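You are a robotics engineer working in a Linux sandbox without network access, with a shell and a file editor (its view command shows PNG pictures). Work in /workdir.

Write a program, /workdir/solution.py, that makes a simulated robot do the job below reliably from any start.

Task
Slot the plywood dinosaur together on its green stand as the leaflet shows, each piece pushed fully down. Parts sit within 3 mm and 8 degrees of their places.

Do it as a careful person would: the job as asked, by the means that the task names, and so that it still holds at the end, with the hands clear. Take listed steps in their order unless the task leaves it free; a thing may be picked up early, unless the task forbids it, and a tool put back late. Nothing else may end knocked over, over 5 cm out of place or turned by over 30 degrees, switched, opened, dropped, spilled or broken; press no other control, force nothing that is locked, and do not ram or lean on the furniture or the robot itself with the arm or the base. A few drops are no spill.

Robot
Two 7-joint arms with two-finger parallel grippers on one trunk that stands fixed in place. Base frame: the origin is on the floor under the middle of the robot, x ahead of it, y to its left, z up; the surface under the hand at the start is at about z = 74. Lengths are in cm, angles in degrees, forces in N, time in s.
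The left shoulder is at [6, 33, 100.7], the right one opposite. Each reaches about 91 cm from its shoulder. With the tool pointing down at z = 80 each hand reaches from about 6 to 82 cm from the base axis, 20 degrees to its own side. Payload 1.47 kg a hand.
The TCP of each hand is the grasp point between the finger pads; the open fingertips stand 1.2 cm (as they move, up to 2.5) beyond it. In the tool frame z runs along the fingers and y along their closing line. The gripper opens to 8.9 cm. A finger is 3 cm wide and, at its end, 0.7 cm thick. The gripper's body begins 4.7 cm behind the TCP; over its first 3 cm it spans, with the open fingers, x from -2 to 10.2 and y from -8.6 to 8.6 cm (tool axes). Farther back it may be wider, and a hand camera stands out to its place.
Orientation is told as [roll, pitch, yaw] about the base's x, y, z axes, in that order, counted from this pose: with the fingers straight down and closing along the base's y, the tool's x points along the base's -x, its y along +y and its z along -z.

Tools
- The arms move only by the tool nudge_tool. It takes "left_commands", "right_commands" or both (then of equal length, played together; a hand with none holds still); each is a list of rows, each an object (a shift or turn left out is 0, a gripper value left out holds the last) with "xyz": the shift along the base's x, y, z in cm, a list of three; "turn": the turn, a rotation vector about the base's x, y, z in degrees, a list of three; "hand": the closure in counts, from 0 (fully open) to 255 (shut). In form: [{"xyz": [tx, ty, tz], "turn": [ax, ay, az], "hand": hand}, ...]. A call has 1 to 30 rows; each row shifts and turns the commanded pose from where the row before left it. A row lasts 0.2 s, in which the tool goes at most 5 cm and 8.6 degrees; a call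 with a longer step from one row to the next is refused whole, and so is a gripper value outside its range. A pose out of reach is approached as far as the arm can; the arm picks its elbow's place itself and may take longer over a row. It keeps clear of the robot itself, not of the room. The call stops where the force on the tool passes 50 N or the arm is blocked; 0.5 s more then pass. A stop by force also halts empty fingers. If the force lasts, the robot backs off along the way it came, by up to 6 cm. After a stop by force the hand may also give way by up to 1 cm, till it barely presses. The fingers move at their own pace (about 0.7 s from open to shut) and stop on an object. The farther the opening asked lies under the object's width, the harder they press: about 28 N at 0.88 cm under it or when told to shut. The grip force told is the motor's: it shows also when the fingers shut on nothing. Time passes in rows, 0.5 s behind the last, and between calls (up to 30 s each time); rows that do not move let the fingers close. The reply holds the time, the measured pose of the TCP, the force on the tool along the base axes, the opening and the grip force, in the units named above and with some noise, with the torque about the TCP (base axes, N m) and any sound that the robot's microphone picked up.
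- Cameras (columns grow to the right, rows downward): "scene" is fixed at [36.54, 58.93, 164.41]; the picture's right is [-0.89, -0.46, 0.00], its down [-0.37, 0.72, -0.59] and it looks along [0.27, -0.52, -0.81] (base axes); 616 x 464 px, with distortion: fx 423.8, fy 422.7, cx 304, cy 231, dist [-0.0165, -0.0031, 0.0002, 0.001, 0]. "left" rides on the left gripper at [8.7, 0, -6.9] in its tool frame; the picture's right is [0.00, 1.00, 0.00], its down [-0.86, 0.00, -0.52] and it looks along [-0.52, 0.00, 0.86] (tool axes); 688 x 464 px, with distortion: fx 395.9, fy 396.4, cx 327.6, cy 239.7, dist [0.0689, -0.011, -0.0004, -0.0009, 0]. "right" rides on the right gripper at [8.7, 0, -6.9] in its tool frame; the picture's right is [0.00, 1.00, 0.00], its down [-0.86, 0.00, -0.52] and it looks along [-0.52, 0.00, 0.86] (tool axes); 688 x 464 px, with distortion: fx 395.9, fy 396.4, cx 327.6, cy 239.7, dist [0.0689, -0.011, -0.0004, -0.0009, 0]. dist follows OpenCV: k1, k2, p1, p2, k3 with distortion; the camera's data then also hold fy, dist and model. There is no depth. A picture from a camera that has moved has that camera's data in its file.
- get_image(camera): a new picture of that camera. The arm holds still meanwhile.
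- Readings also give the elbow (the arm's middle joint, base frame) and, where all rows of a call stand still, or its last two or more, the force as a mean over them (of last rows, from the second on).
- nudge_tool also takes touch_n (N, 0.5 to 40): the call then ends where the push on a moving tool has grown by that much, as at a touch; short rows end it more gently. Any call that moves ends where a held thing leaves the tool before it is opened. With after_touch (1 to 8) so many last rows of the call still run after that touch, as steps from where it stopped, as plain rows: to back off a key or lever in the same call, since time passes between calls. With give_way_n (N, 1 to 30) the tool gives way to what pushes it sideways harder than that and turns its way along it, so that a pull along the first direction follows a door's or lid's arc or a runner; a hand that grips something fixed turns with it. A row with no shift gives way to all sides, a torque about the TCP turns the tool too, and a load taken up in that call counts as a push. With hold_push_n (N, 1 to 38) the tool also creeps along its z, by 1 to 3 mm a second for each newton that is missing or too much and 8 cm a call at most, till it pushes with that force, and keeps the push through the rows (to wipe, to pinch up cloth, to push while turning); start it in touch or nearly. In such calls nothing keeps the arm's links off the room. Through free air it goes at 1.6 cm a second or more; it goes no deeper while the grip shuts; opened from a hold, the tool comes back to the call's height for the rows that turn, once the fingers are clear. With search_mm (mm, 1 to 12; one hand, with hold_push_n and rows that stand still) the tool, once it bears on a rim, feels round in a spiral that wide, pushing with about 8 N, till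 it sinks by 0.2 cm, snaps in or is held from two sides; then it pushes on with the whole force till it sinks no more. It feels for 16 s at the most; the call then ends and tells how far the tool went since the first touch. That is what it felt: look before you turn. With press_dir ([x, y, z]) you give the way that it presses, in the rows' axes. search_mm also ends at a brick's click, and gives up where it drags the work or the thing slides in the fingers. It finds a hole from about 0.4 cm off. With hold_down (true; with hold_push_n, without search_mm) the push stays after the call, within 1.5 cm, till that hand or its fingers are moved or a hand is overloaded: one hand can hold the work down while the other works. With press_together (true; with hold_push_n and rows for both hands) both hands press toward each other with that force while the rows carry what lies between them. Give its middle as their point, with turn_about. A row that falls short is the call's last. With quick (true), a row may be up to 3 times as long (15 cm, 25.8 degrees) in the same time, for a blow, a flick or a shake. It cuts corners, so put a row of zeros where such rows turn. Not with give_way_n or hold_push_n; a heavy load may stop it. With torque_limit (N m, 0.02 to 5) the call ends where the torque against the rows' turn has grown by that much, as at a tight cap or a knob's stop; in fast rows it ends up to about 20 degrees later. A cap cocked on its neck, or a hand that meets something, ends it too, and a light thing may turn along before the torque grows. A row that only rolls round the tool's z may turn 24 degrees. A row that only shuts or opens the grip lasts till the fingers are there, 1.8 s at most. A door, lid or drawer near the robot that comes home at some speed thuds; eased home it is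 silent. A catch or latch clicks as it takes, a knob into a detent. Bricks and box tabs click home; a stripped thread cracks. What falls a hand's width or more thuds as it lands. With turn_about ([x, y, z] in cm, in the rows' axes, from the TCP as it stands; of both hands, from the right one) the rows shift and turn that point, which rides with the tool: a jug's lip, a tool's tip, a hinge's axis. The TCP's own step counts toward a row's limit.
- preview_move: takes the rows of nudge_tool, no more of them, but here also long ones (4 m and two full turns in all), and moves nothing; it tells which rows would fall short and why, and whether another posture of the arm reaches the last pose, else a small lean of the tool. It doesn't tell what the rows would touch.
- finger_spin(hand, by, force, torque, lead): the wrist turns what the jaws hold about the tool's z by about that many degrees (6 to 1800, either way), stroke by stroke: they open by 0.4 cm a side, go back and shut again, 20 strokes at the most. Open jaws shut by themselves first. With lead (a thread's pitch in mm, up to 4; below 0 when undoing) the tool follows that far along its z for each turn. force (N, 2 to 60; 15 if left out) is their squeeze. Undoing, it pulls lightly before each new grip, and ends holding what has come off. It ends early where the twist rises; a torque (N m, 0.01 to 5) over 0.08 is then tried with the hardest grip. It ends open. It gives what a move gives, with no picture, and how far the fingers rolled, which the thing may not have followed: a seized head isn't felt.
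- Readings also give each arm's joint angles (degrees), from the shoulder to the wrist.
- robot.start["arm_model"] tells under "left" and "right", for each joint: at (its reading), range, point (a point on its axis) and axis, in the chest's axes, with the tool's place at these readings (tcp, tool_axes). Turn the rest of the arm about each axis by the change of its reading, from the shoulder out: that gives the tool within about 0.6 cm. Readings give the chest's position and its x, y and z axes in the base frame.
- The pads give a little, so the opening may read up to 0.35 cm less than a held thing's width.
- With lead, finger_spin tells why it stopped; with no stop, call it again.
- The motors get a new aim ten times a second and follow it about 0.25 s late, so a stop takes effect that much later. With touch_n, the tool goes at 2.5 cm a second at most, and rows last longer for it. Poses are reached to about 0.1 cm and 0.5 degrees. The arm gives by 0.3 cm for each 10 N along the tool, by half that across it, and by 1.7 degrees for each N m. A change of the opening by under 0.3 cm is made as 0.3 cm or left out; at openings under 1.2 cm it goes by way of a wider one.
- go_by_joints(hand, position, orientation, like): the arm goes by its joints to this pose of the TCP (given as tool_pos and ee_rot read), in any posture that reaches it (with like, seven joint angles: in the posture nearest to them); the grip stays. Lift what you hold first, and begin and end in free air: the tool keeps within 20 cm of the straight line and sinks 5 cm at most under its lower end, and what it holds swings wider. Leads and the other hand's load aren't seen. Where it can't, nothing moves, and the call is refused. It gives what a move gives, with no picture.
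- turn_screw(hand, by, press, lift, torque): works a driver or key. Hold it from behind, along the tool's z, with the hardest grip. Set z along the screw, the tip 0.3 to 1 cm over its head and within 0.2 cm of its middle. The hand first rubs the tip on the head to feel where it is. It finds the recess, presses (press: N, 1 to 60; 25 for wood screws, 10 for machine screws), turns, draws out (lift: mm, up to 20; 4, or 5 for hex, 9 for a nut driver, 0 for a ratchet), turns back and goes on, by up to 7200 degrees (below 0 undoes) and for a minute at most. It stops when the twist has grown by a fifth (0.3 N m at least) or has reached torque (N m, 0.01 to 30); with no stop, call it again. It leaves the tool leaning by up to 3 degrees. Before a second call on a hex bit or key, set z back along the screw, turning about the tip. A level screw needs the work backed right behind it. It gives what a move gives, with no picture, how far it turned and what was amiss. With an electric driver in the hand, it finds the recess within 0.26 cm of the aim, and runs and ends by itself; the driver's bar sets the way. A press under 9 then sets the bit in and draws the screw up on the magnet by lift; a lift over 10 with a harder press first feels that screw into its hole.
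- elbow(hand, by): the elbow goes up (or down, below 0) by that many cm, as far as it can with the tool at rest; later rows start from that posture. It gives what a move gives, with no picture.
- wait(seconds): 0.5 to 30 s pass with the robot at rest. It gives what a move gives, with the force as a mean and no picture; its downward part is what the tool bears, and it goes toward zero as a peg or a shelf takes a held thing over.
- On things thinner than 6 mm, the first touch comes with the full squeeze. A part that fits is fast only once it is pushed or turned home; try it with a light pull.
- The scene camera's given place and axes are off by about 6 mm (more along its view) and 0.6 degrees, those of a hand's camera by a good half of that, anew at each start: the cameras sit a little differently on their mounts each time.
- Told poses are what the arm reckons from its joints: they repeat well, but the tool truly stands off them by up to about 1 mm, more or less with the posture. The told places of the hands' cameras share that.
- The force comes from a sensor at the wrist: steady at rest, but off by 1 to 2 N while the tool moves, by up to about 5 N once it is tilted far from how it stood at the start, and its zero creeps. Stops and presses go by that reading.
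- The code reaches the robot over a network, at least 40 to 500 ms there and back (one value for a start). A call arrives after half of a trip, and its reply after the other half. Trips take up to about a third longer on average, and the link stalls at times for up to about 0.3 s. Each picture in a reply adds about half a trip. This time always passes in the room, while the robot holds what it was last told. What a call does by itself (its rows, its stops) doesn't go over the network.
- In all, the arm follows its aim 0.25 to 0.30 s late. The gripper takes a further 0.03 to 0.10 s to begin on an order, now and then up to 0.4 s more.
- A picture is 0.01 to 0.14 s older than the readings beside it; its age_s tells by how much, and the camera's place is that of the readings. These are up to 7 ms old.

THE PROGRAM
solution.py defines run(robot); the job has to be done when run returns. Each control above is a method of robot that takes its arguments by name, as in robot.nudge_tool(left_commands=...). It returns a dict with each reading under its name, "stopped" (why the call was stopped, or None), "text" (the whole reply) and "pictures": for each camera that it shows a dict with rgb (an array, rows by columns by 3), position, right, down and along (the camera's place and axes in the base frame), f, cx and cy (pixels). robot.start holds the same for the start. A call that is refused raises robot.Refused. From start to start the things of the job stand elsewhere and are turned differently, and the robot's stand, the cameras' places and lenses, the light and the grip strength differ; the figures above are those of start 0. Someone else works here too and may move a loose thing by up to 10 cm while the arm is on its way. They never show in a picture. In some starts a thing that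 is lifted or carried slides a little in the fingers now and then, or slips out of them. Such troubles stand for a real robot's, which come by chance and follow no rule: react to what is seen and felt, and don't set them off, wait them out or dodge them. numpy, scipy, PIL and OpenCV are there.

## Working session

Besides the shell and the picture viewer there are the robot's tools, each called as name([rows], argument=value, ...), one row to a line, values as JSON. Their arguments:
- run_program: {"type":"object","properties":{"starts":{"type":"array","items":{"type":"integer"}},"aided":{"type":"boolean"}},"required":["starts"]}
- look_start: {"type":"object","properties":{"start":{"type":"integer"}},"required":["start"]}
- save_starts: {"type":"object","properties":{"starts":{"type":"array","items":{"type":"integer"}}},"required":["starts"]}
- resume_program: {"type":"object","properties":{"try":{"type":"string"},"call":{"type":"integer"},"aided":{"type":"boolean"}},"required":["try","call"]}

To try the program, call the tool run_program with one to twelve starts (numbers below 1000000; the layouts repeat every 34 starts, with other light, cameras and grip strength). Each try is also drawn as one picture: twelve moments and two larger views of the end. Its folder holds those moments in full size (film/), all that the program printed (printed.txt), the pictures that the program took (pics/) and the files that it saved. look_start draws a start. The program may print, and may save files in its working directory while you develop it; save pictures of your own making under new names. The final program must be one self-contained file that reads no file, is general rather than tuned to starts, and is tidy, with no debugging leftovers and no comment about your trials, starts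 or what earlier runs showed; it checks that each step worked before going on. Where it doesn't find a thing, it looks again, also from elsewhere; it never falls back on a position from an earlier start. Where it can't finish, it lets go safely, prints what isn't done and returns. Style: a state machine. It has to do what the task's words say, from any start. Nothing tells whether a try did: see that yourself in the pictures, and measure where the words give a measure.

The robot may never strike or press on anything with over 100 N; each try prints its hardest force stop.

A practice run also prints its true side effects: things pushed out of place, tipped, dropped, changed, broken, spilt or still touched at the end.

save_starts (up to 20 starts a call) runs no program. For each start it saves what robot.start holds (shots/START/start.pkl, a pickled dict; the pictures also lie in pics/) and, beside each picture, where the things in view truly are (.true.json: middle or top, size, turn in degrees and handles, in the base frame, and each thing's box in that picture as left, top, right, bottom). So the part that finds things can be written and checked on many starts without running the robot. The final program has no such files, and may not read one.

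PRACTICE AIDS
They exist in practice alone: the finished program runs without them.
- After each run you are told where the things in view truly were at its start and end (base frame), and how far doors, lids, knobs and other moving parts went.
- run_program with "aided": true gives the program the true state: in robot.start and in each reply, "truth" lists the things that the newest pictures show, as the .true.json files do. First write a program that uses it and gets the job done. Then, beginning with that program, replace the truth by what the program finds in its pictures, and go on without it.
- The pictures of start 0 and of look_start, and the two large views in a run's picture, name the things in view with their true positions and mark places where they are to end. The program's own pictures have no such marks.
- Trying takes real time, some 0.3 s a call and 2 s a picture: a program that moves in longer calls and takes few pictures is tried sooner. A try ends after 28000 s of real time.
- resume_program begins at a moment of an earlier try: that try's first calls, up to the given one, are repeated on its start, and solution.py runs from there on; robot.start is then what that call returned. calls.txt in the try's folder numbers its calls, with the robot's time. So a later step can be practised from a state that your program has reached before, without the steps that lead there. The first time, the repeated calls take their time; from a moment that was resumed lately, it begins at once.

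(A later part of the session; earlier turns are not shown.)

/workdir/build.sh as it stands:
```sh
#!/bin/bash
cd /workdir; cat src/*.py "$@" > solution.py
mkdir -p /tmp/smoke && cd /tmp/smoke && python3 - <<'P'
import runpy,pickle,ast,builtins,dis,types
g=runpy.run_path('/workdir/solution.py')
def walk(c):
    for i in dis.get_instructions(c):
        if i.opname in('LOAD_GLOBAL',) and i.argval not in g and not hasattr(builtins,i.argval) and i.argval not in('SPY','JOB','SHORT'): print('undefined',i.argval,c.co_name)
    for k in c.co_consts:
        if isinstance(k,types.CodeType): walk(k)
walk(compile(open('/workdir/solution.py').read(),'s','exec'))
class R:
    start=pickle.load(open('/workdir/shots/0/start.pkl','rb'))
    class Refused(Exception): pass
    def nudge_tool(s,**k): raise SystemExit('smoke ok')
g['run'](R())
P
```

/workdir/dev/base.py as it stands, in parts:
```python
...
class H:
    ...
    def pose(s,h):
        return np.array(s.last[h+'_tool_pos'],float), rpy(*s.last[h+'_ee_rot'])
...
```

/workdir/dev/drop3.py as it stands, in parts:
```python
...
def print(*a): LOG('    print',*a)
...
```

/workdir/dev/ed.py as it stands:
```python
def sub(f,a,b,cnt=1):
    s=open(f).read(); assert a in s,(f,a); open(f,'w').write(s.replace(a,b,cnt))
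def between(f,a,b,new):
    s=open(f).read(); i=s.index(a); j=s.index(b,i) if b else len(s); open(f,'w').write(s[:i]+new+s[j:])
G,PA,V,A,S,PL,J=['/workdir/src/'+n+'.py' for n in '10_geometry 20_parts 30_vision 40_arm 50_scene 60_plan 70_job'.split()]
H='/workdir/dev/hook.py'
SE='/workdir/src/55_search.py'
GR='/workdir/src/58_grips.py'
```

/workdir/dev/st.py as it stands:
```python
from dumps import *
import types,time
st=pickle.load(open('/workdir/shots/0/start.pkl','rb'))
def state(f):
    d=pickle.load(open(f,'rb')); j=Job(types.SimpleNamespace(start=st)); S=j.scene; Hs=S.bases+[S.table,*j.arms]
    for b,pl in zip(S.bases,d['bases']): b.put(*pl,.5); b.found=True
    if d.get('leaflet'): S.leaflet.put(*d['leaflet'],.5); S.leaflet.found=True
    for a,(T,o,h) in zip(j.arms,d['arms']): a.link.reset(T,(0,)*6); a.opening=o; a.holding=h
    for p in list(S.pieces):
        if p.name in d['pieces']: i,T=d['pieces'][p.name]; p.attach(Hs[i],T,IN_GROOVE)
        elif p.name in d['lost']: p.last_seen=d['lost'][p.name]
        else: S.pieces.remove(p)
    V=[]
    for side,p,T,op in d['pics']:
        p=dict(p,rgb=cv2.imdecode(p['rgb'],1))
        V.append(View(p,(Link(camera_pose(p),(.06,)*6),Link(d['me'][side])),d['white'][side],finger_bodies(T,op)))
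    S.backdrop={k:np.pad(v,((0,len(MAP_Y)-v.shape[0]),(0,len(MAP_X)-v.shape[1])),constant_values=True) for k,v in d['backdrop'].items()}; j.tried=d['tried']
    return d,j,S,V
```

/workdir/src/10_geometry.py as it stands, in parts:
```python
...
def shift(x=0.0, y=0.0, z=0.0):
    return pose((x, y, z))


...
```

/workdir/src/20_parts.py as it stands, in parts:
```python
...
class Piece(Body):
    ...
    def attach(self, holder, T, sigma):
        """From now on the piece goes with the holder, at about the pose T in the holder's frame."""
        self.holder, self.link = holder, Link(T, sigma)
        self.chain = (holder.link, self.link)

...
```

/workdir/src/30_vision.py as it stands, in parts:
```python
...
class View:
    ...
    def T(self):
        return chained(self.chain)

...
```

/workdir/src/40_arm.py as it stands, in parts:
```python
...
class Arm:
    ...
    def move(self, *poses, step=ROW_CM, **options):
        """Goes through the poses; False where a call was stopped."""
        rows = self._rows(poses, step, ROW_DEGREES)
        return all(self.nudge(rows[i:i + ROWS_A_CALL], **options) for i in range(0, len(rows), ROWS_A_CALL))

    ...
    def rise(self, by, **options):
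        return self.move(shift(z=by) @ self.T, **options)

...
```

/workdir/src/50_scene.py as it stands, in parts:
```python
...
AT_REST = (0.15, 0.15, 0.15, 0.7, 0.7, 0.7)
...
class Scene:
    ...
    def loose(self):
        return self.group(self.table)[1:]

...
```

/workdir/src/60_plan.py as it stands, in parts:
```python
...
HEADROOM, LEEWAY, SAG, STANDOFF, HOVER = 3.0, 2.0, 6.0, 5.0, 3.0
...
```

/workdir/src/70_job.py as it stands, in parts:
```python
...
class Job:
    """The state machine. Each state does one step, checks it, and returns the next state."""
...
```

run_program(starts=[442,437], aided=true)

```text
start 442: the program ran to its end; ended at 1388 s after 749 calls; force stops 0; side effects: none; picture: runs/034_start442/film.png
truly, at the start (base frame, cm): dinosaur stand middle [60.6, 9.5, 75.3], turned -74.0 degrees; dinosaur backbone middle [40.7, 18.1, 78.8], turned -85.0 degrees; front legs piece middle [63.0, 38.9, 82.1], turned -103.0 degrees; hind legs piece middle [63.4, -22.6, 82.2], turned -70.0 degrees; dinosaur rib middle [61.4, 32.1, 79.6], turned -103.0 degrees; dinosaur rib middle [63.8, 42.3, 80.3], turned -103.0 degrees; dinosaur rib middle [65.8, -29.2, 80.7], turned -70.0 degrees; dinosaur rib middle [61.0, -16.0, 80.5], turned -70.0 degrees; dinosaur rib middle [62.2, 35.5, 80.0], turned -103.0 degrees; dinosaur rib middle [67.0, -32.5, 79.1], turned -70.0 degrees; dinosaur rib middle [65.4, 49.1, 78.6], turned -103.0 degrees; dinosaur rib middle [62.2, -19.3, 78.1], turned -70.0 degrees; neck frill middle [64.6, -25.9, 79.0], turned -70.0 degrees; horns piece middle [64.5, 45.7, 78.8], turned -103.0 degrees; grooved batten middle [40.7, 18.0, 75.1], turned -85.0 degrees; slotted parts block middle [64.0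, -24.3, 75.1], turned -70.0 degrees
truly, at the end (base frame, cm): dinosaur stand middle [60.6, 9.5, 75.3], turned -74.0 degrees; dinosaur backbone middle [60.5, 9.7, 87.2], turned -74.0 degrees; front legs piece middle [58.8, 15.9, 82.1], turned -74.0 degrees; hind legs piece middle [62.6, 2.4, 82.2], turned -74.0 degrees; dinosaur rib middle [58.0, 18.6, 86.9], turned -74.0 degrees; dinosaur rib middle [59.5, 13.2, 87.7], turned -75.0 degrees; dinosaur rib middle [65.8, -29.2, 80.7], turned -70.0 degrees; dinosaur rib middle [62.0, 4.6, 81.2], turned -74.0 degrees; dinosaur rib middle [65.4, 49.1, 78.6], turned -103.0 degrees; neck frill middle [64.6, -25.9, 79.0], turned -70.0 degrees; horns piece middle [64.5, 45.7, 78.8], turned -103.0 degrees; slotted parts block middle [63.4, 40.6, 75.1], turned -103.0 degrees
Setback: the hind legs is not seen in its seat.
Setback: the teal rib is not seen in its seat.
Setback: the fingers missed the teal rib.
Setback: the fingers missed the teal rib.
Setback: the fingers missed the teal rib.
Setback: the fingers missed the teal rib.
Setback: the fingers missed the teal rib.
Setback: the fingers missed the teal rib.
Setback: the fingers missed the teal rib.
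Setback: the fingers missed the teal rib.
Not mounted: teal rib, green rib, yellow rib, pink rib, purple rib, blue rib, horns, frill.

start 437: the program ran to its end; ended at 1109 s after 694 calls; force stops 0; side effects: none; picture: runs/034_start437/film.png
truly, at the start (base frame, cm): dinosaur stand middle [65.8, 30.1, 75.3], turned -98.0 degrees; dinosaur backbone middle [44.8, 26.8, 78.8], turned -93.0 degrees; front legs piece middle [64.8, 63.6, 82.1], turned -99.0 degrees; hind legs piece middle [65.6, 0.8, 82.2], turned -78.0 degrees; dinosaur rib middle [63.6, 56.7, 79.6], turned -99.0 degrees; dinosaur rib middle [65.4, 67.0, 80.3], turned -99.0 degrees; dinosaur rib middle [67.0, -6.0, 80.7], turned -78.0 degrees; dinosaur rib middle [64.2, 7.7, 80.5], turned -78.0 degrees; dinosaur rib middle [64.2, 60.1, 80.0], turned -99.0 degrees; dinosaur rib middle [67.7, -9.5, 79.1], turned -78.0 degrees; dinosaur rib middle [66.5, 73.9, 78.6], turned -99.0 degrees; dinosaur rib middle [64.9, 4.3, 78.1], turned -78.0 degrees; neck frill middle [66.3, -2.6, 79.0], turned -78.0 degrees; horns piece middle [65.9, 70.5, 78.8], turned -99.0 degrees; grooved batten middle [44.8, 26.6, 75.1], turned -93.0 degrees; slotted parts block middle [66.0, -0.9, 75.1], turned -78.0 degrees
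truly, at the end (base frame, cm): dinosaur stand middle [65.8, 30.1, 75.3], turned -98.0 degrees; dinosaur backbone middle [65.9, 30.3, 87.2], turned -98.0 degrees; front legs piece middle [66.7, 36.7, 82.1], turned -98.0 degrees; hind legs piece middle [64.8, 22.8, 82.2], turned -98.0 degrees; dinosaur rib middle [67.1, 39.5, 86.9], turned -98.0 degrees; dinosaur rib middle [66.4, 33.9, 87.7], turned -98.0 degrees; dinosaur rib middle [67.0, -6.0, 80.7], turned -78.0 degrees; dinosaur rib middle [67.4, 25.4, 80.3], turned -97.0 degrees; dinosaur rib middle [67.7, -9.4, 79.1], turned -78.0 degrees; dinosaur rib middle [66.5, 73.9, 78.6], turned -99.0 degrees; dinosaur rib middle [64.9, 4.3, 78.1], turned -78.0 degrees; neck frill middle [66.3, -2.6, 79.0], turned -78.0 degrees; horns piece middle [65.9, 70.5, 78.8], turned -99.0 degrees; slotted parts block middle [65.1, 65.3, 75.1], turned -99.0 degrees
Setback: the teal rib is not seen in its seat.
Setback: no hand can get at the teal rib.
Setback: no hand can get at the teal rib.
Setback: no hand can get at the teal rib.
Setback: no hand can get at the teal rib.
Setback: no hand can get at the teal rib.
Setback: no hand can get at the teal rib.
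Setback: no hand can get at the teal rib.
Setback: no hand can get at the teal rib.
Not mounted: teal rib, green rib, yellow rib, pink rib, purple rib, blue rib, horns, frill.
```

```bash
cd /workdir && python3 dev/sum.py 034; for s in 442 437; do grep -E "TILTED" runs/034_start$s/log.txt | cut -c1-170 | head -5; done; awk '/LEFT HIGH teal/{f=1} f' runs/034_start442/log.txt | grep -E "grasp|gather|drag|found|refit_piece" | head -14 | cut -c1-170; ls runs/034_start4*/state*
```

```text
== runs/034_start437
  94 insert | LEFT HIGH hind legs 1.72
  237 insert | LEFT HIGH teal rib 1.57
  240 release | seen [0.28] missing teal rib
  240 release | TROUBLE the teal rib is not seen in its seat
  304 search | found teal rib table [67. 25. 80.] tilt 130 err 0.0
  315 drag | drag
  315 drag | TROUBLE no hand can get at the teal rib
  368 drag | drag
  368 drag | TROUBLE no hand can get at the teal rib
   end 694 report teal rib left stand
== runs/034_start442
  94 insert | LEFT HIGH hind legs 1.88
  97 release | seen [0.45] missing hind legs
  97 release | TROUBLE the hind legs is not seen in its seat
  147 search | found hind legs table [63. 2. 84.] tilt 0 err 0.0
  156 gather | took r w0.6 at [ 0.1 11.8] dir [ 0.2 -1. 0. ] lean 10
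  299 insert | LEFT HIGH teal rib 1.58
  302 release | seen [0.05] missing teal rib
  302 release | TROUBLE the teal rib is not seen in its seat
  324 take_stock | seen [0.76 0.49 0.94 0.96 0.92 0.95 0.94 0.93 0.88 0.93 0.98 0.82]
  353 search | found teal rib table [62. 5. 81.] tilt 151 err 0.1
  361 drag | drag
  361 drag | TROUBLE the fingers missed the teal rib
  414 drag | drag
  414 drag | TROUBLE the fingers missed the teal rib
   end 749 report teal rib left stand
   !!! TILTED 303 {'name': 'dinosaur rib', 'centre': [62.0, 4.6, 81.2], 'size': [0.6, 9.4, 10.4], 'yaw': -74.0, 'tilt': 151, 'foot_top_z': [74.4, 88.1]}
   !!! TILTED 241 {'name': 'dinosaur rib', 'centre': [67.4, 25.4, 80.3], 'size': [0.6, 9.4, 10.4], 'yaw': -97.0, 'tilt': 130, 'foot_top_z': [73.4, 87.3]}
    NOTE found teal rib table [62.  5. 81.] tilt 151 err 0.1
[360 619s] gather
[361 632s] drag
    NOTE drag
    refit_piece ['368_right'] [(0.88)] [ 0.01 -0.03  0.01 -0.16 -0.23 -0.02]
[413 720s] gather
[414 735s] drag
    NOTE drag
    refit_piece ['421_left'] [(0.91)] [ 0.02  0.05 -0.03 -0.64 -0.25 -0.08]
[467 823s] gather
[468 838s] drag
    NOTE drag
    refit_piece ['475_right'] [(0.89)] [ 0.02 -0.02 -0.01 -0.12 -0.28  0.04]
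[522 928s] gather
runs/034_start437/state_0314_gather.pkl
runs/034_start437/state_0366_gather.pkl
runs/034_start437/state_0419_gather.pkl
runs/034_start437/state_0476_gather.pkl
runs/034_start437/state_0529_gather.pkl
runs/034_start437/state_0582_gather.pkl
runs/034_start437/state_0639_gather.pkl
runs/034_start437/state_0692_gather.pkl
runs/034_start442/state_0156_gather.pkl
runs/034_start442/state_0360_gather.pkl
runs/034_start442/state_0413_gather.pkl
runs/034_start442/state_0467_gather.pkl
runs/034_start442/state_0522_gather.pkl
runs/034_start442/state_0576_gather.pkl
runs/034_start442/state_0629_gather.pkl
runs/034_start442/state_0685_gather.pkl
runs/034_start442/state_0738_gather.pkl
```

```bash
cd /workdir && python3 - <<'E'
import cv2,numpy as np
a=[cv2.imread(f'runs/034_start{s}/film.png')[600:1000,40:600] for s in(442,437)]
cv2.imwrite('view/high.jpg',np.hstack(a))
E
```

```text
(no output)
```

View /workdir/view/high.jpg

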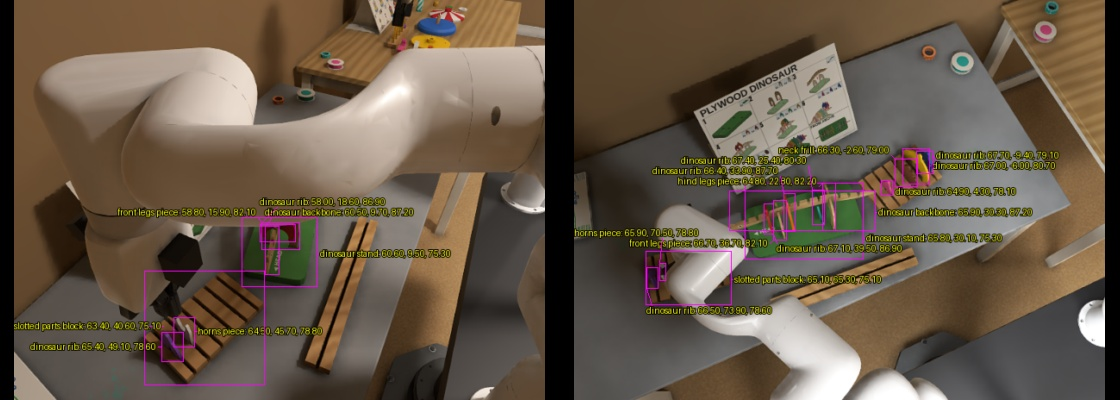

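```bash
cd /workdir && cat src/58_grips.py src/60_plan.py; cat dev/t_why.py dev/t_plan.py
```

```text
# ---------------------------------------------------------------- grips

APPROACH_OPENING, RELEASE_OPENING = 1.6, 1.25
HALF_PAD = 1.1

# T is the tool's pose in the piece's frame; the fingers come with the opening and stop at the width.
Grip = namedtuple("Grip", "cost T width opening", defaults=(PLY, APPROACH_OPENING))


def top_grips(piece):
    """Ways to hold a piece by its faces in the middle of its top."""
    asides = {"backbone": (0, -2.8, 2.8), "horns": (-0.8, 0.8)}.get(piece.name, (0, -0.7, 0.7))
    for way, tilt, less, aside in itertools.product((np.eye(4), FLIP), range(-20, 51, 5), (0, 0.3, 0.6, 0.8, 1), asides):
        cost = (abs(tilt - 10) / 15) ** 2 + 3 * less + 1.5 * bool(aside)
        pinch = shift(aside, piece.shape.high[1] - piece.bite + less + 1)
        yield Grip(cost, pinch @ way @ turn("z", tilt) @ UPRIGHT @ shift(z=1 - TIP))


def face_grips(piece):
    """Ways to hold a piece by its faces from any side: best where much is pinched, near its middle."""
    inner = piece.shape.inner_points(0.25, 0)
    for angle in range(0, 360, 15):
        points = apply(turn("z", -angle), inner)
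        for aside, bite in itertools.product(np.arange(points[:, 0].min(), points[:, 0].max(), 0.8), (3.2, 2.0)):
            strip = points[np.abs(points[:, 0] - aside) < HALF_PAD]
            tip = strip[:, 1].max() - bite
            pinched = strip[strip[:, 1] > tip]
            area = piece.shape.area * len(pinched) / len(points)
            if area > 1.5:
                cost = 8 / area + math.dist(pinched.mean(0), points.mean(0)) / 3
                for way in (np.eye(4), FLIP):
                    yield Grip(cost, turn("z", angle) @ shift(aside, tip) @ way @ UPRIGHT @ shift(z=-TIP))


def edge_grips(piece):
    """Ways to pinch a lying piece between two opposite edges, with the fingers' ends or with their corners."""
    points, normals = piece.shape.rim()
    middle = piece.shape.inner_points(0.25, 0).mean(0)
    for point, normal in zip(points, normals):
        widths = np.linalg.norm(points - point, axis=1) + 1e-9
        axes = (points - point) / widths[:, None]
        squareness = np.minimum(-axes @ normal, np.sum(axes * normals, 1)) * (widths > 1) * (widths < FULL_OPENING - 0.8)
        best = squareness.argmax()
        slant, width, axis = math.degrees(math.acos(min(1, squareness[best]))), widths[best], axes[best]
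        if slant > 22:
            continue
        cost = (slant / 7) ** 2 + abs(np.cross(middle - point, axis)[2]) / 3 + max(0, width - 7) + 1 / width
        between = pose(point + axis * width / 2) @ turn("z", bearing(axis) - 90)
        for face, end, side, (tilt, aside) in itertools.product(
                (np.eye(4), FLIP), (0, 180), (1, -1), ((0, 0.2), (0, 1.1), (20, 1.4), (35, 1.5), (50, 1.5))):
            T = (between @ face @ turn("z", end) @ shift(z=PLY / 2) @ turn("y", -side * tilt)
                 @ shift(-side * aside, 0, -tip_length(width)))
            yield Grip(cost + tilt / 40, T, width, min(width + 1.2, FULL_OPENING))


def presses(piece):
    """Ways to bring the shut fingers' corners just over a face of a lying piece: best near its middle."""
    spots = piece.shape.inner_points(math.sqrt(piece.shape.area / 25), 0.6)
    for spot, face, angle, tilt in itertools.product(spots, (np.eye(4), FLIP), range(0, 360, 20), range(-63, 64, 14)):
        T = (pose(spot) @ face @ turn("z", angle) @ shift(z=-PLY / 2 - 0.5) @ turn("y", -tilt)
             @ shift(-math.copysign(1.5, tilt), 0, -TIP))
        yield Grip(math.dist(spot, spots.mean(0)), T, 0, 0)


def is_from_above(grip):
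    """Whether a piece held so can be stood upright."""
    return abs(grip.T[2, 1]) > 0.95 and grip.T[1, 2] < -0.55


def is_centred(grip, piece):
    """Whether a piece held so can be pushed into its slot without turning in the fingers."""
    return is_from_above(grip) and abs(apply(grip.T, (0, 0, TIP - 1))[0]) < max(1.2, piece.shape.radius / 5)


# ---------------------------------------------------------------- planning

HEADROOM, LEEWAY, SAG, STANDOFF, HOVER = 3.0, 2.0, 6.0, 5.0, 3.0
RELAY_COST = 2.5
HAND_CLOUD = np.vstack([apply(body.T, body.shape.points[::4]) for body in hand_bodies(np.eye(4), APPROACH_OPENING)])
WRIST_CLOUD = WRIST.wall_points(LEEWAY)

# The seat is the piece's pose in the holder's frame.
Plan = namedtuple("Plan", "cost piece arm grip holder seat")


def is_clear(these, those, margin):
    """Whether two sets of bodies are more than the margin apart."""
    those = [(body.shape, inverse(body.T)) for body in those]
    for body in these:
        a, T = body.shape, body.T
        for b, to_b in those:
            a_in_b = to_b @ T
            if b.box_distance(apply(a_in_b, a.middle)) < a.radius + margin and (
                    b.is_near(apply(a_in_b, a.points), margin) or a.is_near(apply(inverse(a_in_b), b.points), margin)):
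                return False
    return True


def swept(bodies, distances, direction=(0, 0, 1)):
    return [Body(body.shape, Link(pose(np.multiply(direction, by)) @ body.T)) for by in distances for body in bodies]


class Planner:
    """Finds grips and ways for one piece, or for an empty hand, among all the other things."""

    def __init__(self, scene, arms, piece=None):
        self.scene, self.arms, self.piece = scene, arms, piece
        self.obstacles = scene.bodies(without=[piece, *(other for other in scene.pieces if other.holder in arms)])
        heights = np.full((len(MAP_Y), len(MAP_X)), TABLE_Z + scene.stand.size[2], np.float32)
        self.tallest = heights.max()
        for body in self.obstacles:
            points = apply(body.T, body.shape.wall_points(LEEWAY))
            np.maximum.at(heights, map_cells(points), points[:, 2])
            if body is not scene.leaflet:
                self.tallest = max(self.tallest, points[:, 2].max())
        self.heights = cv2.dilate(heights, np.ones((2 * round(LEEWAY / MAP_CELL) + 1,) * 2))

    # Ways

    def _cloud(self, grip):
        if grip is None:
            return HAND_CLOUD
        return np.vstack([HAND_CLOUD, apply(inverse(grip.T), self.piece.shape.points[::3])])

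    def route(self, arm, start, target, grip=None):
        """Poses from over the start to over the target, clear of what stands below; None if there is no such way.
        A piece is carried low. An empty hand stays over the tallest piece where it reaches that high."""
        cloud, way = self._cloud(grip), arm.way(start, target)
        clouds = (np.vstack([apply(T, cloud), apply(arm.wrist(T).T, WRIST_CLOUD)]) for T in way)
        needs = np.array([(self.heights[map_cells(points)] - points[:, 2]).max() for points in clouds])
        needs = cv2.dilate(needs[None], np.ones((1, 3)))[0]
        needs = np.minimum(np.maximum.accumulate(needs), np.maximum.accumulate(needs[::-1])[::-1])
        poses = []
        for T, need in zip(way, needs):
            wish = need if grip else max(need, self.tallest - apply(T, cloud)[:, 2].min())
            lifts = np.maximum(np.linspace(wish + HEADROOM, need + HEADROOM / 3, 8), 0)
            poses.append(next(filter(arm.reaches, (shift(z=lift) @ T for lift in lifts)), None))
            if poses[-1] is None:
                return None
        return poses

    def lift_for_swing(self, T, grip=None):
        """How much higher the tool has to be to begin or end a move by joints."""
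        return max(0, self.tallest + SAG - apply(T, self._cloud(grip))[:, 2].min())

    def aloft(self, arm, T, grip=None):
        T = shift(z=self.lift_for_swing(T, grip)) @ T
        inward = (arm.shoulder - T[:3, 3]) * (1, 1, 0)
        nearer = (pose(inward * share) @ T for share in np.arange(0, 0.5, 0.01))
        return next((T for T in nearer if arm.stretch(T)[0] < LONGEST_STRETCH - 1), T)

    def clear_spots(self):
        """Points of the table between the bases, those first that are farthest from everything."""
        taken = np.vstack([apply(body.T, body.shape.points[::5]) for body in self.obstacles])
        spots = np.vstack([np.linspace(a.link.T[:3, 3], b.link.T[:3, 3], 20)
                           for a, b in itertools.combinations(self.scene.bases, 2)])
        return spots[np.argsort(-np.linalg.norm((spots[:, None] - taken)[..., :2], axis=-1).min(1))]

    # Standing a piece in a slot or groove

    def is_free(self, arm, T, opening):
        """Whether the hand can come straight down to the pose T, and leave it."""
        return is_clear(swept(arm.bodies(T, opening), (0, 1.5, 3.5)), self.obstacles, 0.2)

    def transfer(self, holds, source, holder, seat):
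        """The best of the holds (arm and grip) to bring the piece to its seat with.
        Source is the pose at which the piece has to be picked up first, if it has to."""
        def ends(plan):
            return [T @ plan.grip.T for T in (source, holder.link.T @ plan.seat) if T is not None]

        plans = [Plan(grip.cost, self.piece, arm, grip, holder, seat @ way) for arm, grip in holds for way in self.piece.turns]
        plans = [plan._replace(cost=plan.cost + sum(map(plan.arm.strain, ends(plan))))
                 for plan in plans if all(map(plan.arm.reaches, ends(plan)))]
        for plan in by_cost(plans):
            *starts, end = ends(plan)
            hover = shift(z=self.scene.stroke(self.piece, holder) + HOVER + 0.5) @ end
            if (self.is_free(plan.arm, end, RELEASE_OPENING) and self.route(plan.arm, ends(plan)[0], hover, plan.grip)
                    and all(self.is_free(plan.arm, T, APPROACH_OPENING) for T in starts)):
                return plan
        return None

    def top_holds(self):
        return list(itertools.product(self.arms, top_grips(self.piece)))

    def direct(self, holds, source=None):
        holds = [(arm, grip) for arm, grip in holds if is_centred(grip, self.piece)]
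        return self.transfer(holds, source, self.scene.stand, self.piece.goal)

    def relay(self, holds, source=None):
        """A way to stand the piece in a free groove, from which it can go onto the dinosaur."""
        holds = [(arm, grip) for arm, grip in holds if is_from_above(grip)]
        options = []
        for base, seat in self.scene.parking_places(self.piece):
            T = base.link.T @ seat
            way_in = swept([Body(self.piece.shape, Link(T))], (2, 6, 10))
            if holds and is_clear(way_in, self.obstacles, 0.5) and not self.is_under_backbone(T, margin=1.2):
                first = self.transfer(holds, source, base, seat)
                second = first and self.direct(self.top_holds(), T)
                if second:
                    options.append(first._replace(cost=first.cost + second.cost + RELAY_COST))
        return next(iter(by_cost(options)), None)

    def easiest(self, holds, source=None):
        """The direct way, unless a relay is much easier on the arms."""
        direct = self.direct(holds, source)
        relay = None if direct and direct.cost < 2 * RELAY_COST else self.relay(holds, source)
        return next(iter(by_cost(filter(None, (direct, relay)))), None)

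    def is_under_backbone(self, T, margin):
        """Whether the piece, standing at T, could not be lifted out past the mounted backbone."""
        fingers = finger_bodies(T @ by_cost(top_grips(self.piece))[0].T, APPROACH_OPENING)
        way_out = swept([Body(self.piece.shape, Link(T))], (0, 4, 8)) + fingers
        return not is_clear(way_out, [self.scene.as_mounted(self.scene.backbone)], margin)

    # Taking up a loose piece and passing it to the other hand

    def rescues(self, tried):
        """Arm, grip and the way out for the piece as it lies, the best first."""
        for arm, grip in self._approaches({top_grips: 0, face_grips: 1, edge_grips: 3}, tried):
            way_out = self._way_out(arm, grip)
            if way_out is not None:
                yield arm, grip, way_out

    def drags(self, tried):
        """Arm, press and a level shift that slides the piece to where it can be taken up, the shortest first.
        A piece that leans on something may be drawn past it, as it will tip over."""
        piece = self.piece
        corners = np.vstack([apply(body.T, body.shape.points[::5]) for body in (*self.scene.bases, piece)])
        safe_ground = cv2.convexHull(np.float32(corners[:, :2]))
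        holds = list(itertools.islice(self._approaches({presses: 0}, tried), 40))
        there = copy.copy(self)
        there.piece = copy.copy(piece)
        for margin in [-0.15] + [-0.8] * bool(abs(piece.T[2, 2]) < 0.99):
            for length, heading in itertools.product((5, 9, 14, 20), range(0, 360, 20)):
                direction, steps = turn("z", heading)[:3, 0], np.arange(length) + 1
                there.piece.attach(piece.holder, pose(direction * length) @ piece.T, AT_REST)
                if (cv2.pointPolygonTest(safe_ground, there.piece.middle[:2].tolist(), False) < 0
                        or not is_clear(swept([piece], steps, direction), self.obstacles, margin)):
                    continue
                ways = [(arm, grip) for arm, grip in holds if arm.reaches(there.piece.T @ grip.T) and is_clear(
                    swept(arm.bodies(piece.T @ grip.T @ shift(z=0.5), 0), steps, direction), self.obstacles, 0.1)]
                if ways and len(list(itertools.islice(there.rescues([]), 6))) == 6:
                    yield from ((arm, grip, direction * length) for arm, grip in ways if there._can_get_at(arm, grip))

    def _approaches(self, kinds, tried):
        """Arm and grip that get at the piece, from kinds of grips with their costs; last those near what was tried."""
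        piece, options = self.piece, []
        knob = (0, piece.shape.high[1] - 1, 0)
        farthest = max(apply(body.T, body.shape.points)[:, 0].max() for body in self.scene.bodies())
        for grips, extra in kinds.items():
            for grip in grips(piece):
                T = piece.T @ grip.T
                lean = math.degrees(math.acos(np.clip(-T[2, 2], -1, 1)))
                for arm in self.arms:
                    if lean < 65 and arm.reaches(T, spare=0.5):
                        camera = apply(T, (11, 0, -7))
                        beyond_known = max(0, camera[0] - farthest - (camera[2] - TABLE_Z) / 3)
                        on_knob = not is_centred(grip, piece) and math.dist(apply(grip.T, (0, 0, TIP)), knob) < 3.5
                        repeats = sum(off < 2 and askew < 30 for off, askew in (gap(T, other) for other in tried))
                        cost = grip.cost + extra + (lean / 35) ** 2 + arm.strain(T) + beyond_known / 2
                        options.append((cost + 2 * on_knob + 3 * repeats, arm, grip))
        return ((arm, grip) for _, arm, grip in by_cost(options) if self._can_get_at(arm, grip))

    def _can_get_at(self, arm, grip):
        T = self.piece.T @ grip.T @ shift(z=tip_length(grip.width) - tip_length(grip.opening))
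        hand, before = arm.bodies(T @ shift(z=-0.4), grip.opening), T @ shift(z=-STANDOFF)
        way_in = swept(hand, (0, 2), -T[:3, 2]) + swept(arm.bodies(before, grip.opening), (0, 3, 7))
        return (min(apply(body.T, body.shape.points)[:, 2].min() for body in hand) > TABLE_Z + 0.1
                and is_clear(hand_bodies(T, grip.opening), [self.piece], 0.3)
                and is_clear(way_in, self.obstacles, 0.15) and self.route(arm, before, before))

    def _way_out(self, arm, grip):
        """A shift that frees the piece from whatever it lies under or sticks in, so that it can be raised."""
        T = self.piece.T @ grip.T
        back, upward = -T[:3, 2], np.array([0, 0, 1])
        own_top = [(self.piece.T[:3, 1], 4)] * bool(self.piece.T[2, 1] > 0.6)
        sideways = [(turn("z", bearing(back) + angle)[:3, 0] + 0.3 * upward, length)
                    for length in (5, 10) for angle in (0, 45, -45, 90, -90, 135, -135, 180)]
        off_the_ends = [(self.scene.stand.T[:3, 0] * end, length) for length in (8, 14) for end in (1, -1)]
        moving = [self.piece, *arm.bodies(T, grip.width)]
        for direction, length in [*own_top, (upward, 3), (back, 5), *sideways, *off_the_ends]:
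            out = pose(direction * length) @ T
            way = swept(moving, np.arange(1, length), direction) + swept(swept(moving, [length], direction), range(0, 14, 2))
            if arm.reaches(out) and is_clear(way, self.obstacles, -0.15) and self.route(arm, out, out, grip):
                return direction * length
        return None

    def second_grip(self, giver, taker):
        """How the other hand takes the held piece: so that it can stand it up, or else so that its top is free."""
        piece = self.piece
        there = hand_bodies(giver.T, giver.opening) + swept(hand_bodies(giver.T, giver.opening + 1), (0, 3), -giver.T[:3, 2])

        def fits(grip):
            T = piece.T @ grip.T
            return is_clear(swept(hand_bodies(T, grip.opening + 0.6), (0, 2, 5), -T[:3, 2]), there, 0.4)

        for grips in (top_grips, face_grips):
            holds = [(taker, grip) for grip in by_cost(filter(is_from_above, grips(piece)))[:300] if fits(grip)]
            plan = self.direct(holds) or self.relay(holds)
            if plan:
                return plan.grip
        top = hand_bodies(by_cost(top_grips(piece))[0].T, APPROACH_OPENING)
        return next((grip for grip in by_cost(face_grips(piece))
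                     if abs(grip.T[1, 2]) < 0.6 and is_clear(hand_bodies(grip.T, grip.opening), top, 0.6) and fits(grip)), None)

    def meetings(self, giver, taker, grip):
        """Poses of the piece, high over the table, at which both hands reach it with ease."""
        held = Grip(0, inverse(self.piece.link.T))
        between = (giver.shoulder + taker.shoulder) / 2
        place = shift(between[0] + 48, between[1] + 4, TABLE_Z)
        options = []
        for attitude in Rotation.from_quat(np.random.default_rng(0).normal(size=(3000, 4))).as_matrix():
            T = place @ pose(rot=attitude) @ pose(-self.piece.shape.middle)
            cost = sum(3 * math.dist((T @ hold.T)[:3, 2], (0.3, -0.65 * arm.sign, -0.7)) ** 2
                       for arm, hold in ((giver, held), (taker, grip)))
            options.append((cost, T))
        meetings = []
        for cost, T in by_cost(options)[:150]:
            T = shift(z=max(self.lift_for_swing(T @ hold.T, hold) for hold in (held, grip))) @ T
            if giver.reaches(T @ held.T, 2) and all(taker.reaches(T @ grip.T @ shift(z=z), 2) for z in (0, -12)):
                meetings.append((cost + giver.strain(T @ held.T) + taker.strain(T @ grip.T), T))
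        return [T for _, T in by_cost(meetings)]
from st import *
for f in sys.argv[1:]:
    d,j,S,V=state(f); p=S.loose()[0]; P=Planner(S,j.arms,p)
    print(f[5:],p.name,p.middle.round(0),'nz',p.T[2,2].round(2),'in stand',apply(inverse(S.stand.T),p.middle).round(0),'leaf',np.round(S.leaflet.place) if S.leaflet.found else None)
    for kind in(face_grips,edge_grips,presses):
        C=Counter()
        for g in list(kind(p))[::1 if kind is not presses else 7]:
            T=p.T@g.T; lean=math.degrees(math.acos(np.clip(-T[2,2],-1,1)))
            if lean>=65: continue
            for arm in j.arms:
                if not arm.reaches(T,.5): continue
                X=T@shift(z=tip_length(g.width)-tip_length(g.opening))
                hand,before=arm.bodies(X@shift(z=-.4),g.opening),X@shift(z=-STANDOFF)
                if min(apply(b.T,b.shape.points)[:,2].min() for b in hand)<=TABLE_Z+.1: C['table']+=1; continue
                if not is_clear(hand_bodies(X,g.opening),[p],.3): C['self']+=1; continue
                for tag,bs in(('fin',hand[:6]),('palm',hand[6:8]),('wrist',hand[8:]),('in',swept(hand,(2,),-X[:3,2])),('down',swept(arm.bodies(before,g.opening),(0,3,7)))):
                    o=next((o for o in P.obstacles if not is_clear(bs,[o],.15)),None)
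                    if o: C[tag+':'+o.name[:5]]+=1; break
                else: C['route' if not P.route(arm,before,before) else 'OK' if kind is presses or P._way_out(arm,g) is not None else 'out']+=1
        print('   ',kind.__name__[:5],' '.join(f'{k}={v}' for k,v in C.most_common()))
from lib import *
from layouts import things
import time,types
W={(9.4,14.7):'front legs',(11.6,14.8):'hind legs',(8.0,9.6):'red rib',(10.0,10.9):'orange rib',(11.4,11.8):'yellow rib',(10.8,11.3):'green rib',(9.4,10.4):'teal rib',(7.0,8.7):'blue rib',(5.6,7.7):'purple rib',(4.4,6.6):'pink rib',(9.8,8.5):'frill',(4.6,8.1):'horns',(.6,8.1):'backbone'}
LEFT=['purple rib','horns','orange rib','front legs','teal rib','red rib']; RIGHT=['green rib','pink rib','hind legs','frill','yellow rib','blue rib']
def setup(s):
    T=things(s); d=pickle.load(open(f'shots/{s}/start.pkl','rb'))
    j=Job(types.SimpleNamespace(start=d)); S=j.scene; P={p.name:p for p in S.pieces}
    tr={W.get(tuple(t['size'][1:]),t['name']):t for t in T}
    st=tr['dinosaur stand']; S.stand.put(*st['centre'][:2],st['yaw'],.5)
    b=tr['backbone']; S.bases[1].put(*b['centre'][:2],b['yaw'],.5); P['backbone'].attach(S.bases[1],S.bases[1].grooves[0]@shift(.7),IN_GROOVE)
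    for base,names in zip(S.bases[2:],(LEFT,RIGHT)):
        i,t=[(i,tr[n]) for i,n in enumerate(names) if n in tr][0]
        c=apply(shift(*t['centre'])@turn('z',t['yaw']),(-GROOVES[i],0,0)); base.put(*c[:2],t['yaw'],.5)
        for g,n in zip(base.grooves,names): P[n].attach(base,g,IN_GROOVE)
    for b in S.bases: b.found=True; b.put(*(np.array(b.place)+np.random.normal(size=3)*float(os.environ.get('JIT',0))),.5)
    l=tr.get('dinosaur leaflet')
    if l: S.leaflet.put(*l['centre'][:2],l['yaw']%180,.5); S.leaflet.found=True
    return j
if __name__=='__main__':
  for s in map(int,sys.argv[1:]) if sys.argv[1:] else range(34):
    try: j=setup(s)
    except (KeyError,IndexError): print(s,'no truth'); continue
    out=[];tm=0
    try:
      while len(out)<25:
        t=time.time()
        if j.choose()!=j.pick: break
        tm=max(tm,time.time()-t)
        p=j.plan; out.append(f"{p.piece.name[:3]}:{p.arm.side[0]}{round(math.degrees(math.acos(np.clip(-p.grip.T[1,2],-1,1))))}"+('' if p.holder is j.scene.stand else '>'+p.holder.name[:2].upper()))
        p.piece.attach(p.holder,p.seat,IN_PLACE)
    except Trouble as e: out.append('!!!'+str(e))
    print(s,'L'*j.scene.leaflet.found,' '.join(o for o in out if not o.endswith(('l10','r10','l15','l0','r15'))),round(tm,1),flush=True)
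```

```bash
cd /workdir/dev; export OMP_NUM_THREADS=1 OPENBLAS_NUM_THREADS=1; sed -i 's/if lean>=65/if lean>=float(os.environ.get("LEAN",65))/' t_why.py; (python3 t_why.py ../runs/034_start437/state_0314_gather.pkl ../runs/034_start442/state_0360_gather.pkl > /tmp/a.txt & LEAN=85 python3 t_why.py ../runs/034_start437/state_0314_gather.pkl ../runs/034_start442/state_0360_gather.pkl > /tmp/b.txt; wait); cat /tmp/a.txt /tmp/b.txt; awk '/LEFT HIGH teal/{f=1} f' ../runs/034_start442/log.txt | grep -A3 -E "refit_piece" | head -12 | cut -c1-330; cat t_gather.py
```

```text
ns/034_start437/state_0314_gather.pkl teal rib [67. 25. 80.] nz -0.0 in stand [5. 2. 6.] leaf [94. 26. 97.]
    face_ fin:hind =95 self=20
    edge_ self=336 fin:hind =58 fin:backb=36 table=2 fin:orang=1
    press fin:hind =39 fin:backb=25 fin:stand=20 table=7 fin:front=6
ns/034_start442/state_0360_gather.pkl teal rib [62.  5. 81.] nz -0.01 in stand [5. 0. 7.] leaf [88. 18. 89.]
    face_ fin:hind =345 self=62
    edge_ self=566 fin:backb=50 fin:hind =47 fin:orang=26 table=16 fin:stand=4 palm:orang=2 out=1
    press fin:backb=40 fin:hind =36 fin:orang=12 fin:front=11 fin:stand=9 table=4 palm:orang=2 OK=1
ns/034_start437/state_0314_gather.pkl teal rib [67. 25. 80.] nz -0.0 in stand [5. 2. 6.] leaf [94. 26. 97.]
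    face_ fin:hind =120 self=22 table=18
    edge_ self=655 table=222 fin:hind =60 fin:backb=36 fin:stand=18 fin:orang=2
    press fin:hind =53 table=46 fin:stand=43 fin:backb=26 fin:front=13 fin:orang=2
ns/034_start442/state_0360_gather.pkl teal rib [62.  5. 81.] nz -0.01 in stand [5. 0. 7.] leaf [88. 18. 89.]
    face_ fin:hind =401 self=82 table=20
    edge_ self=830 table=177 fin:backb=50 fin:hind =49 fin:orang=26 fin:stand=11 palm:orang=4 out=2
    press table=57 fin:hind =51 fin:backb=49 fin:front=29 fin:stand=20 fin:orang=19 palm:orang=2 palm:stand=2 OK=1
    refit_piece ['368_right'] [(0.88)] [ 0.01 -0.03  0.01 -0.16 -0.23 -0.02]
  TROUBLE the fingers missed the teal rib
      arms [(([  53.97,   54.97,  109.94, -179.9 ,    0.  ,    0.31]), [-22.7, 10.8, -2.1, 81.9, 0.3, 87.5, -24.9], 8.89), (([56.78,  6.61, 80.35, 84.46, 85.49, 35.95]), [31.6, 45.0, 26.3, 101.5, -101.3, 69.5, 30.0], 0.0)]
[369 655s] withdraw
--
    refit_piece ['421_left'] [(0.91)] [ 0.02  0.05 -0.03 -0.64 -0.25 -0.08]
  TROUBLE the fingers missed the teal rib
      arms [(([ 56.97,   6.51,  80.13, -94.  ,  93.17, -72.18]), [-86.6, -82.0, 110.1, 137.0, -9.6, -55.1, 10.4], 0.0), (([  54.13,  -54.86,  110.05, -179.9 ,   -0.31,    0.16]), [-23.4, 11.0, -1.2, 81.4, 0.3, 87.7, -24.8], 8.89)]
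[422 759s] withdraw
--
    refit_piece ['475_right'] [(0.89)] [ 0.02 -0.02 -0.01 -0.12 -0.28  0.04]
  TROUBLE the fingers missed the teal rib
from st import *
for f in sys.argv[1:]:
    d,j,S,V=state(f); piece=S.group(S.table)[1]; t=time.time()
    print(f,piece.name,show(piece.T))
    for arm,g,w in itertools.islice(Planner(S,j.arms,piece).rescues([]),1):
        X=piece.T@g.T; print(f'  {arm.side[0]} cost {g.cost:.1f} w {g.width:.1f} at {apply(g.T,(0,0,2))[:2].round(1)} lean {math.degrees(math.acos(min(1,-X[2,2]))):.0f} out {w.round(0)}',round(time.time()-t))
    for arm,g,w in itertools.islice(Planner(S,j.arms,piece).drags([]),1):
        X=piece.T@g.T; print(f'  drag {arm.side[0]} lean {math.degrees(math.acos(min(1,-X[2,2]))):.0f} by {w.round(0)}',round(time.time()-t))
    print('  t',round(time.time()-t))
```

```bash
cd /workdir; python3 - <<'E'
import glob,re
for d in sorted(glob.glob('runs/0*')):
    try: L=open(d+'/log.txt').read().split('\n')
    except: continue
    st='';last=-99;tp=0
    for i,l in enumerate(L):
        if l.startswith('['):
            st=l
        if 'grasp' in l: g=i
        if 'PLAN' in l: pl=' '.join(l.split()[1:3])
        if 'DROP' in l: last=i
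        if 'TROUBLE' in l and 'slipped' in l and not any('DROP' in x for x in L[g:i]):
            nxt=next((x for x in L[i:] if x.startswith('[')),'')
            f=next((x for x in L[i:] if 'NOTE found' in x),'')
            print(d[5:],pl,st,'->',nxt.split(']')[0],'|',re.sub(r'\s+',' ',f)[12:70])
E
```

```text
021_start13 purple rib [804 1520s] carry -> [805 1521s | purple rib block [56. 73. 79.] tilt 0 err 0.1
021_start13 horns right [1157 2194s] align -> [1158 2195s | horns table [56. 12. 74.] tilt 90 err 0.1
021_start13 horns right [1268 2410s] carry -> [1270 2414s | horns table [54. 4. 76.] tilt 90 err 0.1
021_start24 backbone left [246 502s] survey -> [247 505s | backbone table [72. 58. 74.] tilt 90 err 0.1
021_start27 pink rib [674 1367s] hand_over -> [675 1369s | pink rib table [57. 9. 74.] tilt 90 err 0.1
022_start33 red rib [185 281s] pick -> [196 299s | red rib block [70. 33. 80.] tilt 0 err 0.1
022_start4 pink rib [335 523s] carry -> [338 526s | pink rib table [78. 7. 74.] tilt 90 err 0.1
023_start349 yellow rib [303 480s] set_down -> [304 484s | 
023_start352 frill left [395 647s] carry -> [398 650s | frill table [64. 2. 77.] tilt 90 err 0.1
025_start343 backbone left [387 866s] carry -> [390 869s | backbone table [61. 25. 77.] tilt 78 err 0.2
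029_start376 blue rib [386 694s] gather -> [402 736s | blue rib table [68. -5. 76.] tilt 83 err 0.1
030_start11 front legs [56 117s] carry -> [57 119s | front legs table [69. 44. 80.] tilt 0 err 115.0
030_start20 yellow rib [270 500s] carry -> [271 502s | yellow rib block [ 64. -12. 81.] tilt 0 err 103.7
030_start425 green rib [216 385s] pick -> [230 410s | green rib block [64. 9. 80.] tilt 0 err 103.1
033_start439 horns left [408 826s] carry -> [411 830s | horns table [64. 50. 76.] tilt 0 err 111.2
033_start444 pink rib [269 418s] carry -> [272 421s | pink rib table [ 60. -13. 77.] tilt 0 err 98.0
```

```bash
cd /workdir && python3 - <<'E'
exec(open('dev/ed.py').read())
between(J,"        if arm.move(piece.T @ press.T, shift(z=-1.5)","        piece.attach(piece.holder, pose(by) @ piece.T, AT_REST)",
'''        outward = piece.T[:3, 2] * np.sign(press.T[2, 3])
        arm.move(piece.T @ press.T, pose(-1.5 * outward) @ piece.T @ press.T, step=0.25, touch_n=3)
        arm.rise(-0.2)
        arm.move(pose(by) @ arm.T, step=0.5, touch_n=10)
        arm.move(pose(outward) @ arm.T, pose(outward) @ arm.T @ shift(z=-STANDOFF), step=1)
''')
E
cat > dev/drop5.py <<'E'
P_DROP={'wood':0.2,'red':.2,'orange':.2,'teal':.2,'green':.2,'yellow':.2,'pink':.7,'purple':.7,'blue':.7,'white':.7,'brown':0}
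_g=Job.gather; DR=set()
def gather(j):
    p=j.scene.loose()[0]
    if p not in DR and abs(p.T[2,2])>.7: DR.add(p); return j.drag
    return _g(j)
Job.gather=gather
E
./build.sh dev/hook.py dev/drop3.py dev/drop5.py
```

```text
smoke ok
```

run_program(starts=[436,434,443], aided=true)

```text
start 436: the program ran to its end; ended at 2285 s after 1139 calls; force stops 0; side effects: none; picture: runs/035_start436/film.png
truly, at the start (base frame, cm): dinosaur stand middle [55.8, 26.0, 75.3], turned -81.0 degrees; dinosaur backbone middle [37.3, 36.2, 78.8], turned -89.0 degrees; front legs piece middle [53.2, 56.3, 82.1], turned -119.0 degrees; hind legs piece middle [54.2, -4.0, 82.2], turned -84.0 degrees; dinosaur rib middle [49.8, 50.2, 79.6], turned -119.0 degrees; dinosaur rib middle [54.9, 59.4, 80.3], turned -119.0 degrees; dinosaur rib middle [54.9, -11.0, 80.7], turned -84.0 degrees; dinosaur rib middle [53.4, 2.9, 80.5], turned -84.0 degrees; dinosaur rib middle [51.5, 53.3, 80.0], turned -119.0 degrees; dinosaur rib middle [55.3, -14.5, 79.1], turned -84.0 degrees; dinosaur rib middle [58.2, 65.5, 78.6], turned -119.0 degrees; dinosaur rib middle [53.8, -0.5, 78.1], turned -84.0 degrees; neck frill middle [54.5, -7.5, 79.0], turned -84.0 degrees; horns piece middle [56.5, 62.5, 78.8], turned -119.0 degrees; slotted parts block middle [54.4, -5.8, 75.1], turned -84.0 degrees; grooved batten middle [37.3, 36.1, 75.1], turned -89.0 degrees
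truly, at the end (base frame, cm): dinosaur stand middle [55.8, 26.0, 75.3], turned -81.0 degrees; dinosaur backbone middle [55.8, 26.1, 87.2], turned -81.0 degrees; front legs piece middle [54.8, 32.5, 82.1], turned -81.0 degrees; hind legs piece middle [56.9, 18.6, 82.2], turned -81.0 degrees; dinosaur rib middle [54.4, 35.3, 86.9], turned -81.0 degrees; dinosaur rib middle [55.3, 29.7, 87.7], turned -81.0 degrees; dinosaur rib middle [55.7, 27.0, 87.8], turned -81.0 degrees; dinosaur rib middle [56.1, 24.2, 87.8], turned -82.0 degrees; dinosaur rib middle [56.5, 21.4, 88.1], turned -82.0 degrees; dinosaur rib middle [57.4, 15.9, 87.1], turned -81.0 degrees; dinosaur rib middle [57.8, 13.1, 86.1], turned 99.0 degrees; dinosaur rib middle [58.2, 10.3, 85.2], turned -81.0 degrees; neck frill middle [54.0, 38.0, 88.6], turned -81.0 degrees; horns piece middle [53.6, 40.8, 88.0], turned -81.0 degrees; slotted parts block middle [54.0, 57.8, 75.1], turned -119.0 degrees; grooved batten middle [37.2, 36.1, 75.1], turned -89.0 degrees

start 434: the program ran to its end; ended at 2968 s after 1310 calls; force stops 0; side effects: none; picture: runs/035_start434/film.png
truly, at the start (base frame, cm): dinosaur stand middle [62.0, 20.5, 75.3], turned -99.0 degrees; dinosaur backbone middle [47.0, 19.9, 78.8], turned -90.0 degrees; front legs piece middle [61.5, 53.6, 82.1], turned -110.0 degrees; hind legs piece middle [65.8, -9.8, 82.2], turned -72.0 degrees; dinosaur rib middle [59.1, 47.1, 79.6], turned -110.0 degrees; dinosaur rib middle [62.7, 56.9, 80.3], turned -110.0 degrees; dinosaur rib middle [67.9, -16.4, 80.7], turned -72.0 degrees; dinosaur rib middle [63.6, -3.1, 80.5], turned -72.0 degrees; dinosaur rib middle [60.3, 50.4, 80.0], turned -110.0 degrees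; dinosaur rib middle [69.0, -19.8, 79.1], turned -72.0 degrees; dinosaur rib middle [65.1, 63.5, 78.6], turned -110.0 degrees; dinosaur rib middle [64.7, -6.4, 78.1], turned -72.0 degrees; neck frill middle [66.8, -13.1, 79.0], turned -72.0 degrees; horns piece middle [63.9, 60.2, 78.8], turned -110.0 degrees; grooved batten middle [47.0, 19.7, 75.1], turned -90.0 degrees; slotted parts block middle [62.1, 55.3, 75.1], turned -110.0 degrees
truly, at the end (base frame, cm): dinosaur stand middle [62.0, 20.5, 75.3], turned -99.0 degrees; dinosaur backbone middle [62.1, 20.7, 87.2], turned -99.0 degrees; front legs piece middle [63.0, 27.1, 82.1], turned -99.0 degrees; hind legs piece middle [60.9, 13.2, 82.2], turned -99.0 degrees; dinosaur rib middle [63.5, 29.9, 86.9], turned -99.0 degrees; dinosaur rib middle [62.6, 24.4, 87.7], turned -99.0 degrees; dinosaur rib middle [62.2, 21.6, 87.8], turned 82.0 degrees; dinosaur rib middle [63.2, 20.0, 80.9], turned -45.0 degrees; dinosaur rib middle [61.3, 16.0, 88.1], turned -99.0 degrees; dinosaur rib middle [60.5, 10.5, 87.1], turned 81.0 degrees; dinosaur rib middle [60.1, 7.7, 86.1], turned -99.0 degrees; dinosaur rib middle [59.7, 4.9, 85.2], turned -99.0 degrees; neck frill middle [63.9, 32.7, 88.7], turned -99.0 degrees; horns piece middle [64.3, 35.4, 88.0], turned -99.0 degrees; slotted parts block middle [62.1, 55.3, 75.1], turned -110.0 degrees

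start 443: the program ran to its end; ended at 1931 s after 1136 calls; force stops 0; side effects: none; picture: runs/035_start443/film.png
truly, at the start (base frame, cm): dinosaur stand middle [64.2, 30.4, 75.3], turned -100.0 degrees; dinosaur backbone middle [45.6, 43.0, 78.8], turned -83.0 degrees; front legs piece middle [66.5, 61.9, 82.1], turned -74.0 degrees; hind legs piece middle [67.1, -1.6, 82.2], turned -100.0 degrees; dinosaur rib middle [68.4, 55.2, 79.6], turned -74.0 degrees; dinosaur rib middle [65.5, 65.3, 80.3], turned -74.0 degrees; dinosaur rib middle [65.8, -8.5, 80.7], turned -100.0 degrees; dinosaur rib middle [68.3, 5.3, 80.5], turned -100.0 degrees; dinosaur rib middle [67.4, 58.6, 80.0], turned -74.0 degrees; dinosaur rib middle [65.2, -11.9, 79.1], turned -100.0 degrees; dinosaur rib middle [63.6, 72.0, 78.6], turned -74.0 degrees; dinosaur rib middle [67.7, 1.8, 78.1], turned -100.0 degrees; neck frill middle [66.4, -5.0, 79.0], turned -100.0 degrees; horns piece middle [64.5, 68.6, 78.8], turned -74.0 degrees; grooved batten middle [45.6, 42.8, 75.1], turned -83.0 degrees; slotted parts block middle [66.8, -3.3, 75.1], turned -100.0 degrees
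truly, at the end (base frame, cm): dinosaur stand middle [64.2, 30.4, 75.3], turned -100.0 degrees; dinosaur backbone middle [64.3, 30.5, 87.2], turned -100.0 degrees; front legs piece middle [65.4, 36.9, 82.1], turned 80.0 degrees; hind legs piece middle [63.0, 23.1, 82.2], turned -100.0 degrees; dinosaur rib middle [65.9, 39.6, 86.9], turned -100.0 degrees; dinosaur rib middle [64.9, 34.1, 87.7], turned -100.0 degrees; dinosaur rib middle [64.4, 31.4, 87.8], turned -100.0 degrees; dinosaur rib middle [63.9, 28.6, 87.8], turned -100.0 degrees; dinosaur rib middle [63.4, 25.8, 88.1], turned -100.0 degrees; dinosaur rib middle [62.5, 20.3, 87.1], turned -100.0 degrees; dinosaur rib middle [62.0, 17.6, 86.1], turned -100.0 degrees; dinosaur rib middle [61.5, 14.8, 85.2], turned -100.0 degrees; neck frill middle [66.4, 42.4, 88.6], turned -100.0 degrees; horns piece middle [66.8, 45.1, 88.0], turned 80.0 degrees; slotted parts block middle [66.0, 63.6, 75.1], turned -74.0 degrees; grooved batten middle [45.6, 42.8, 75.1], turned -83.0 degrees
```

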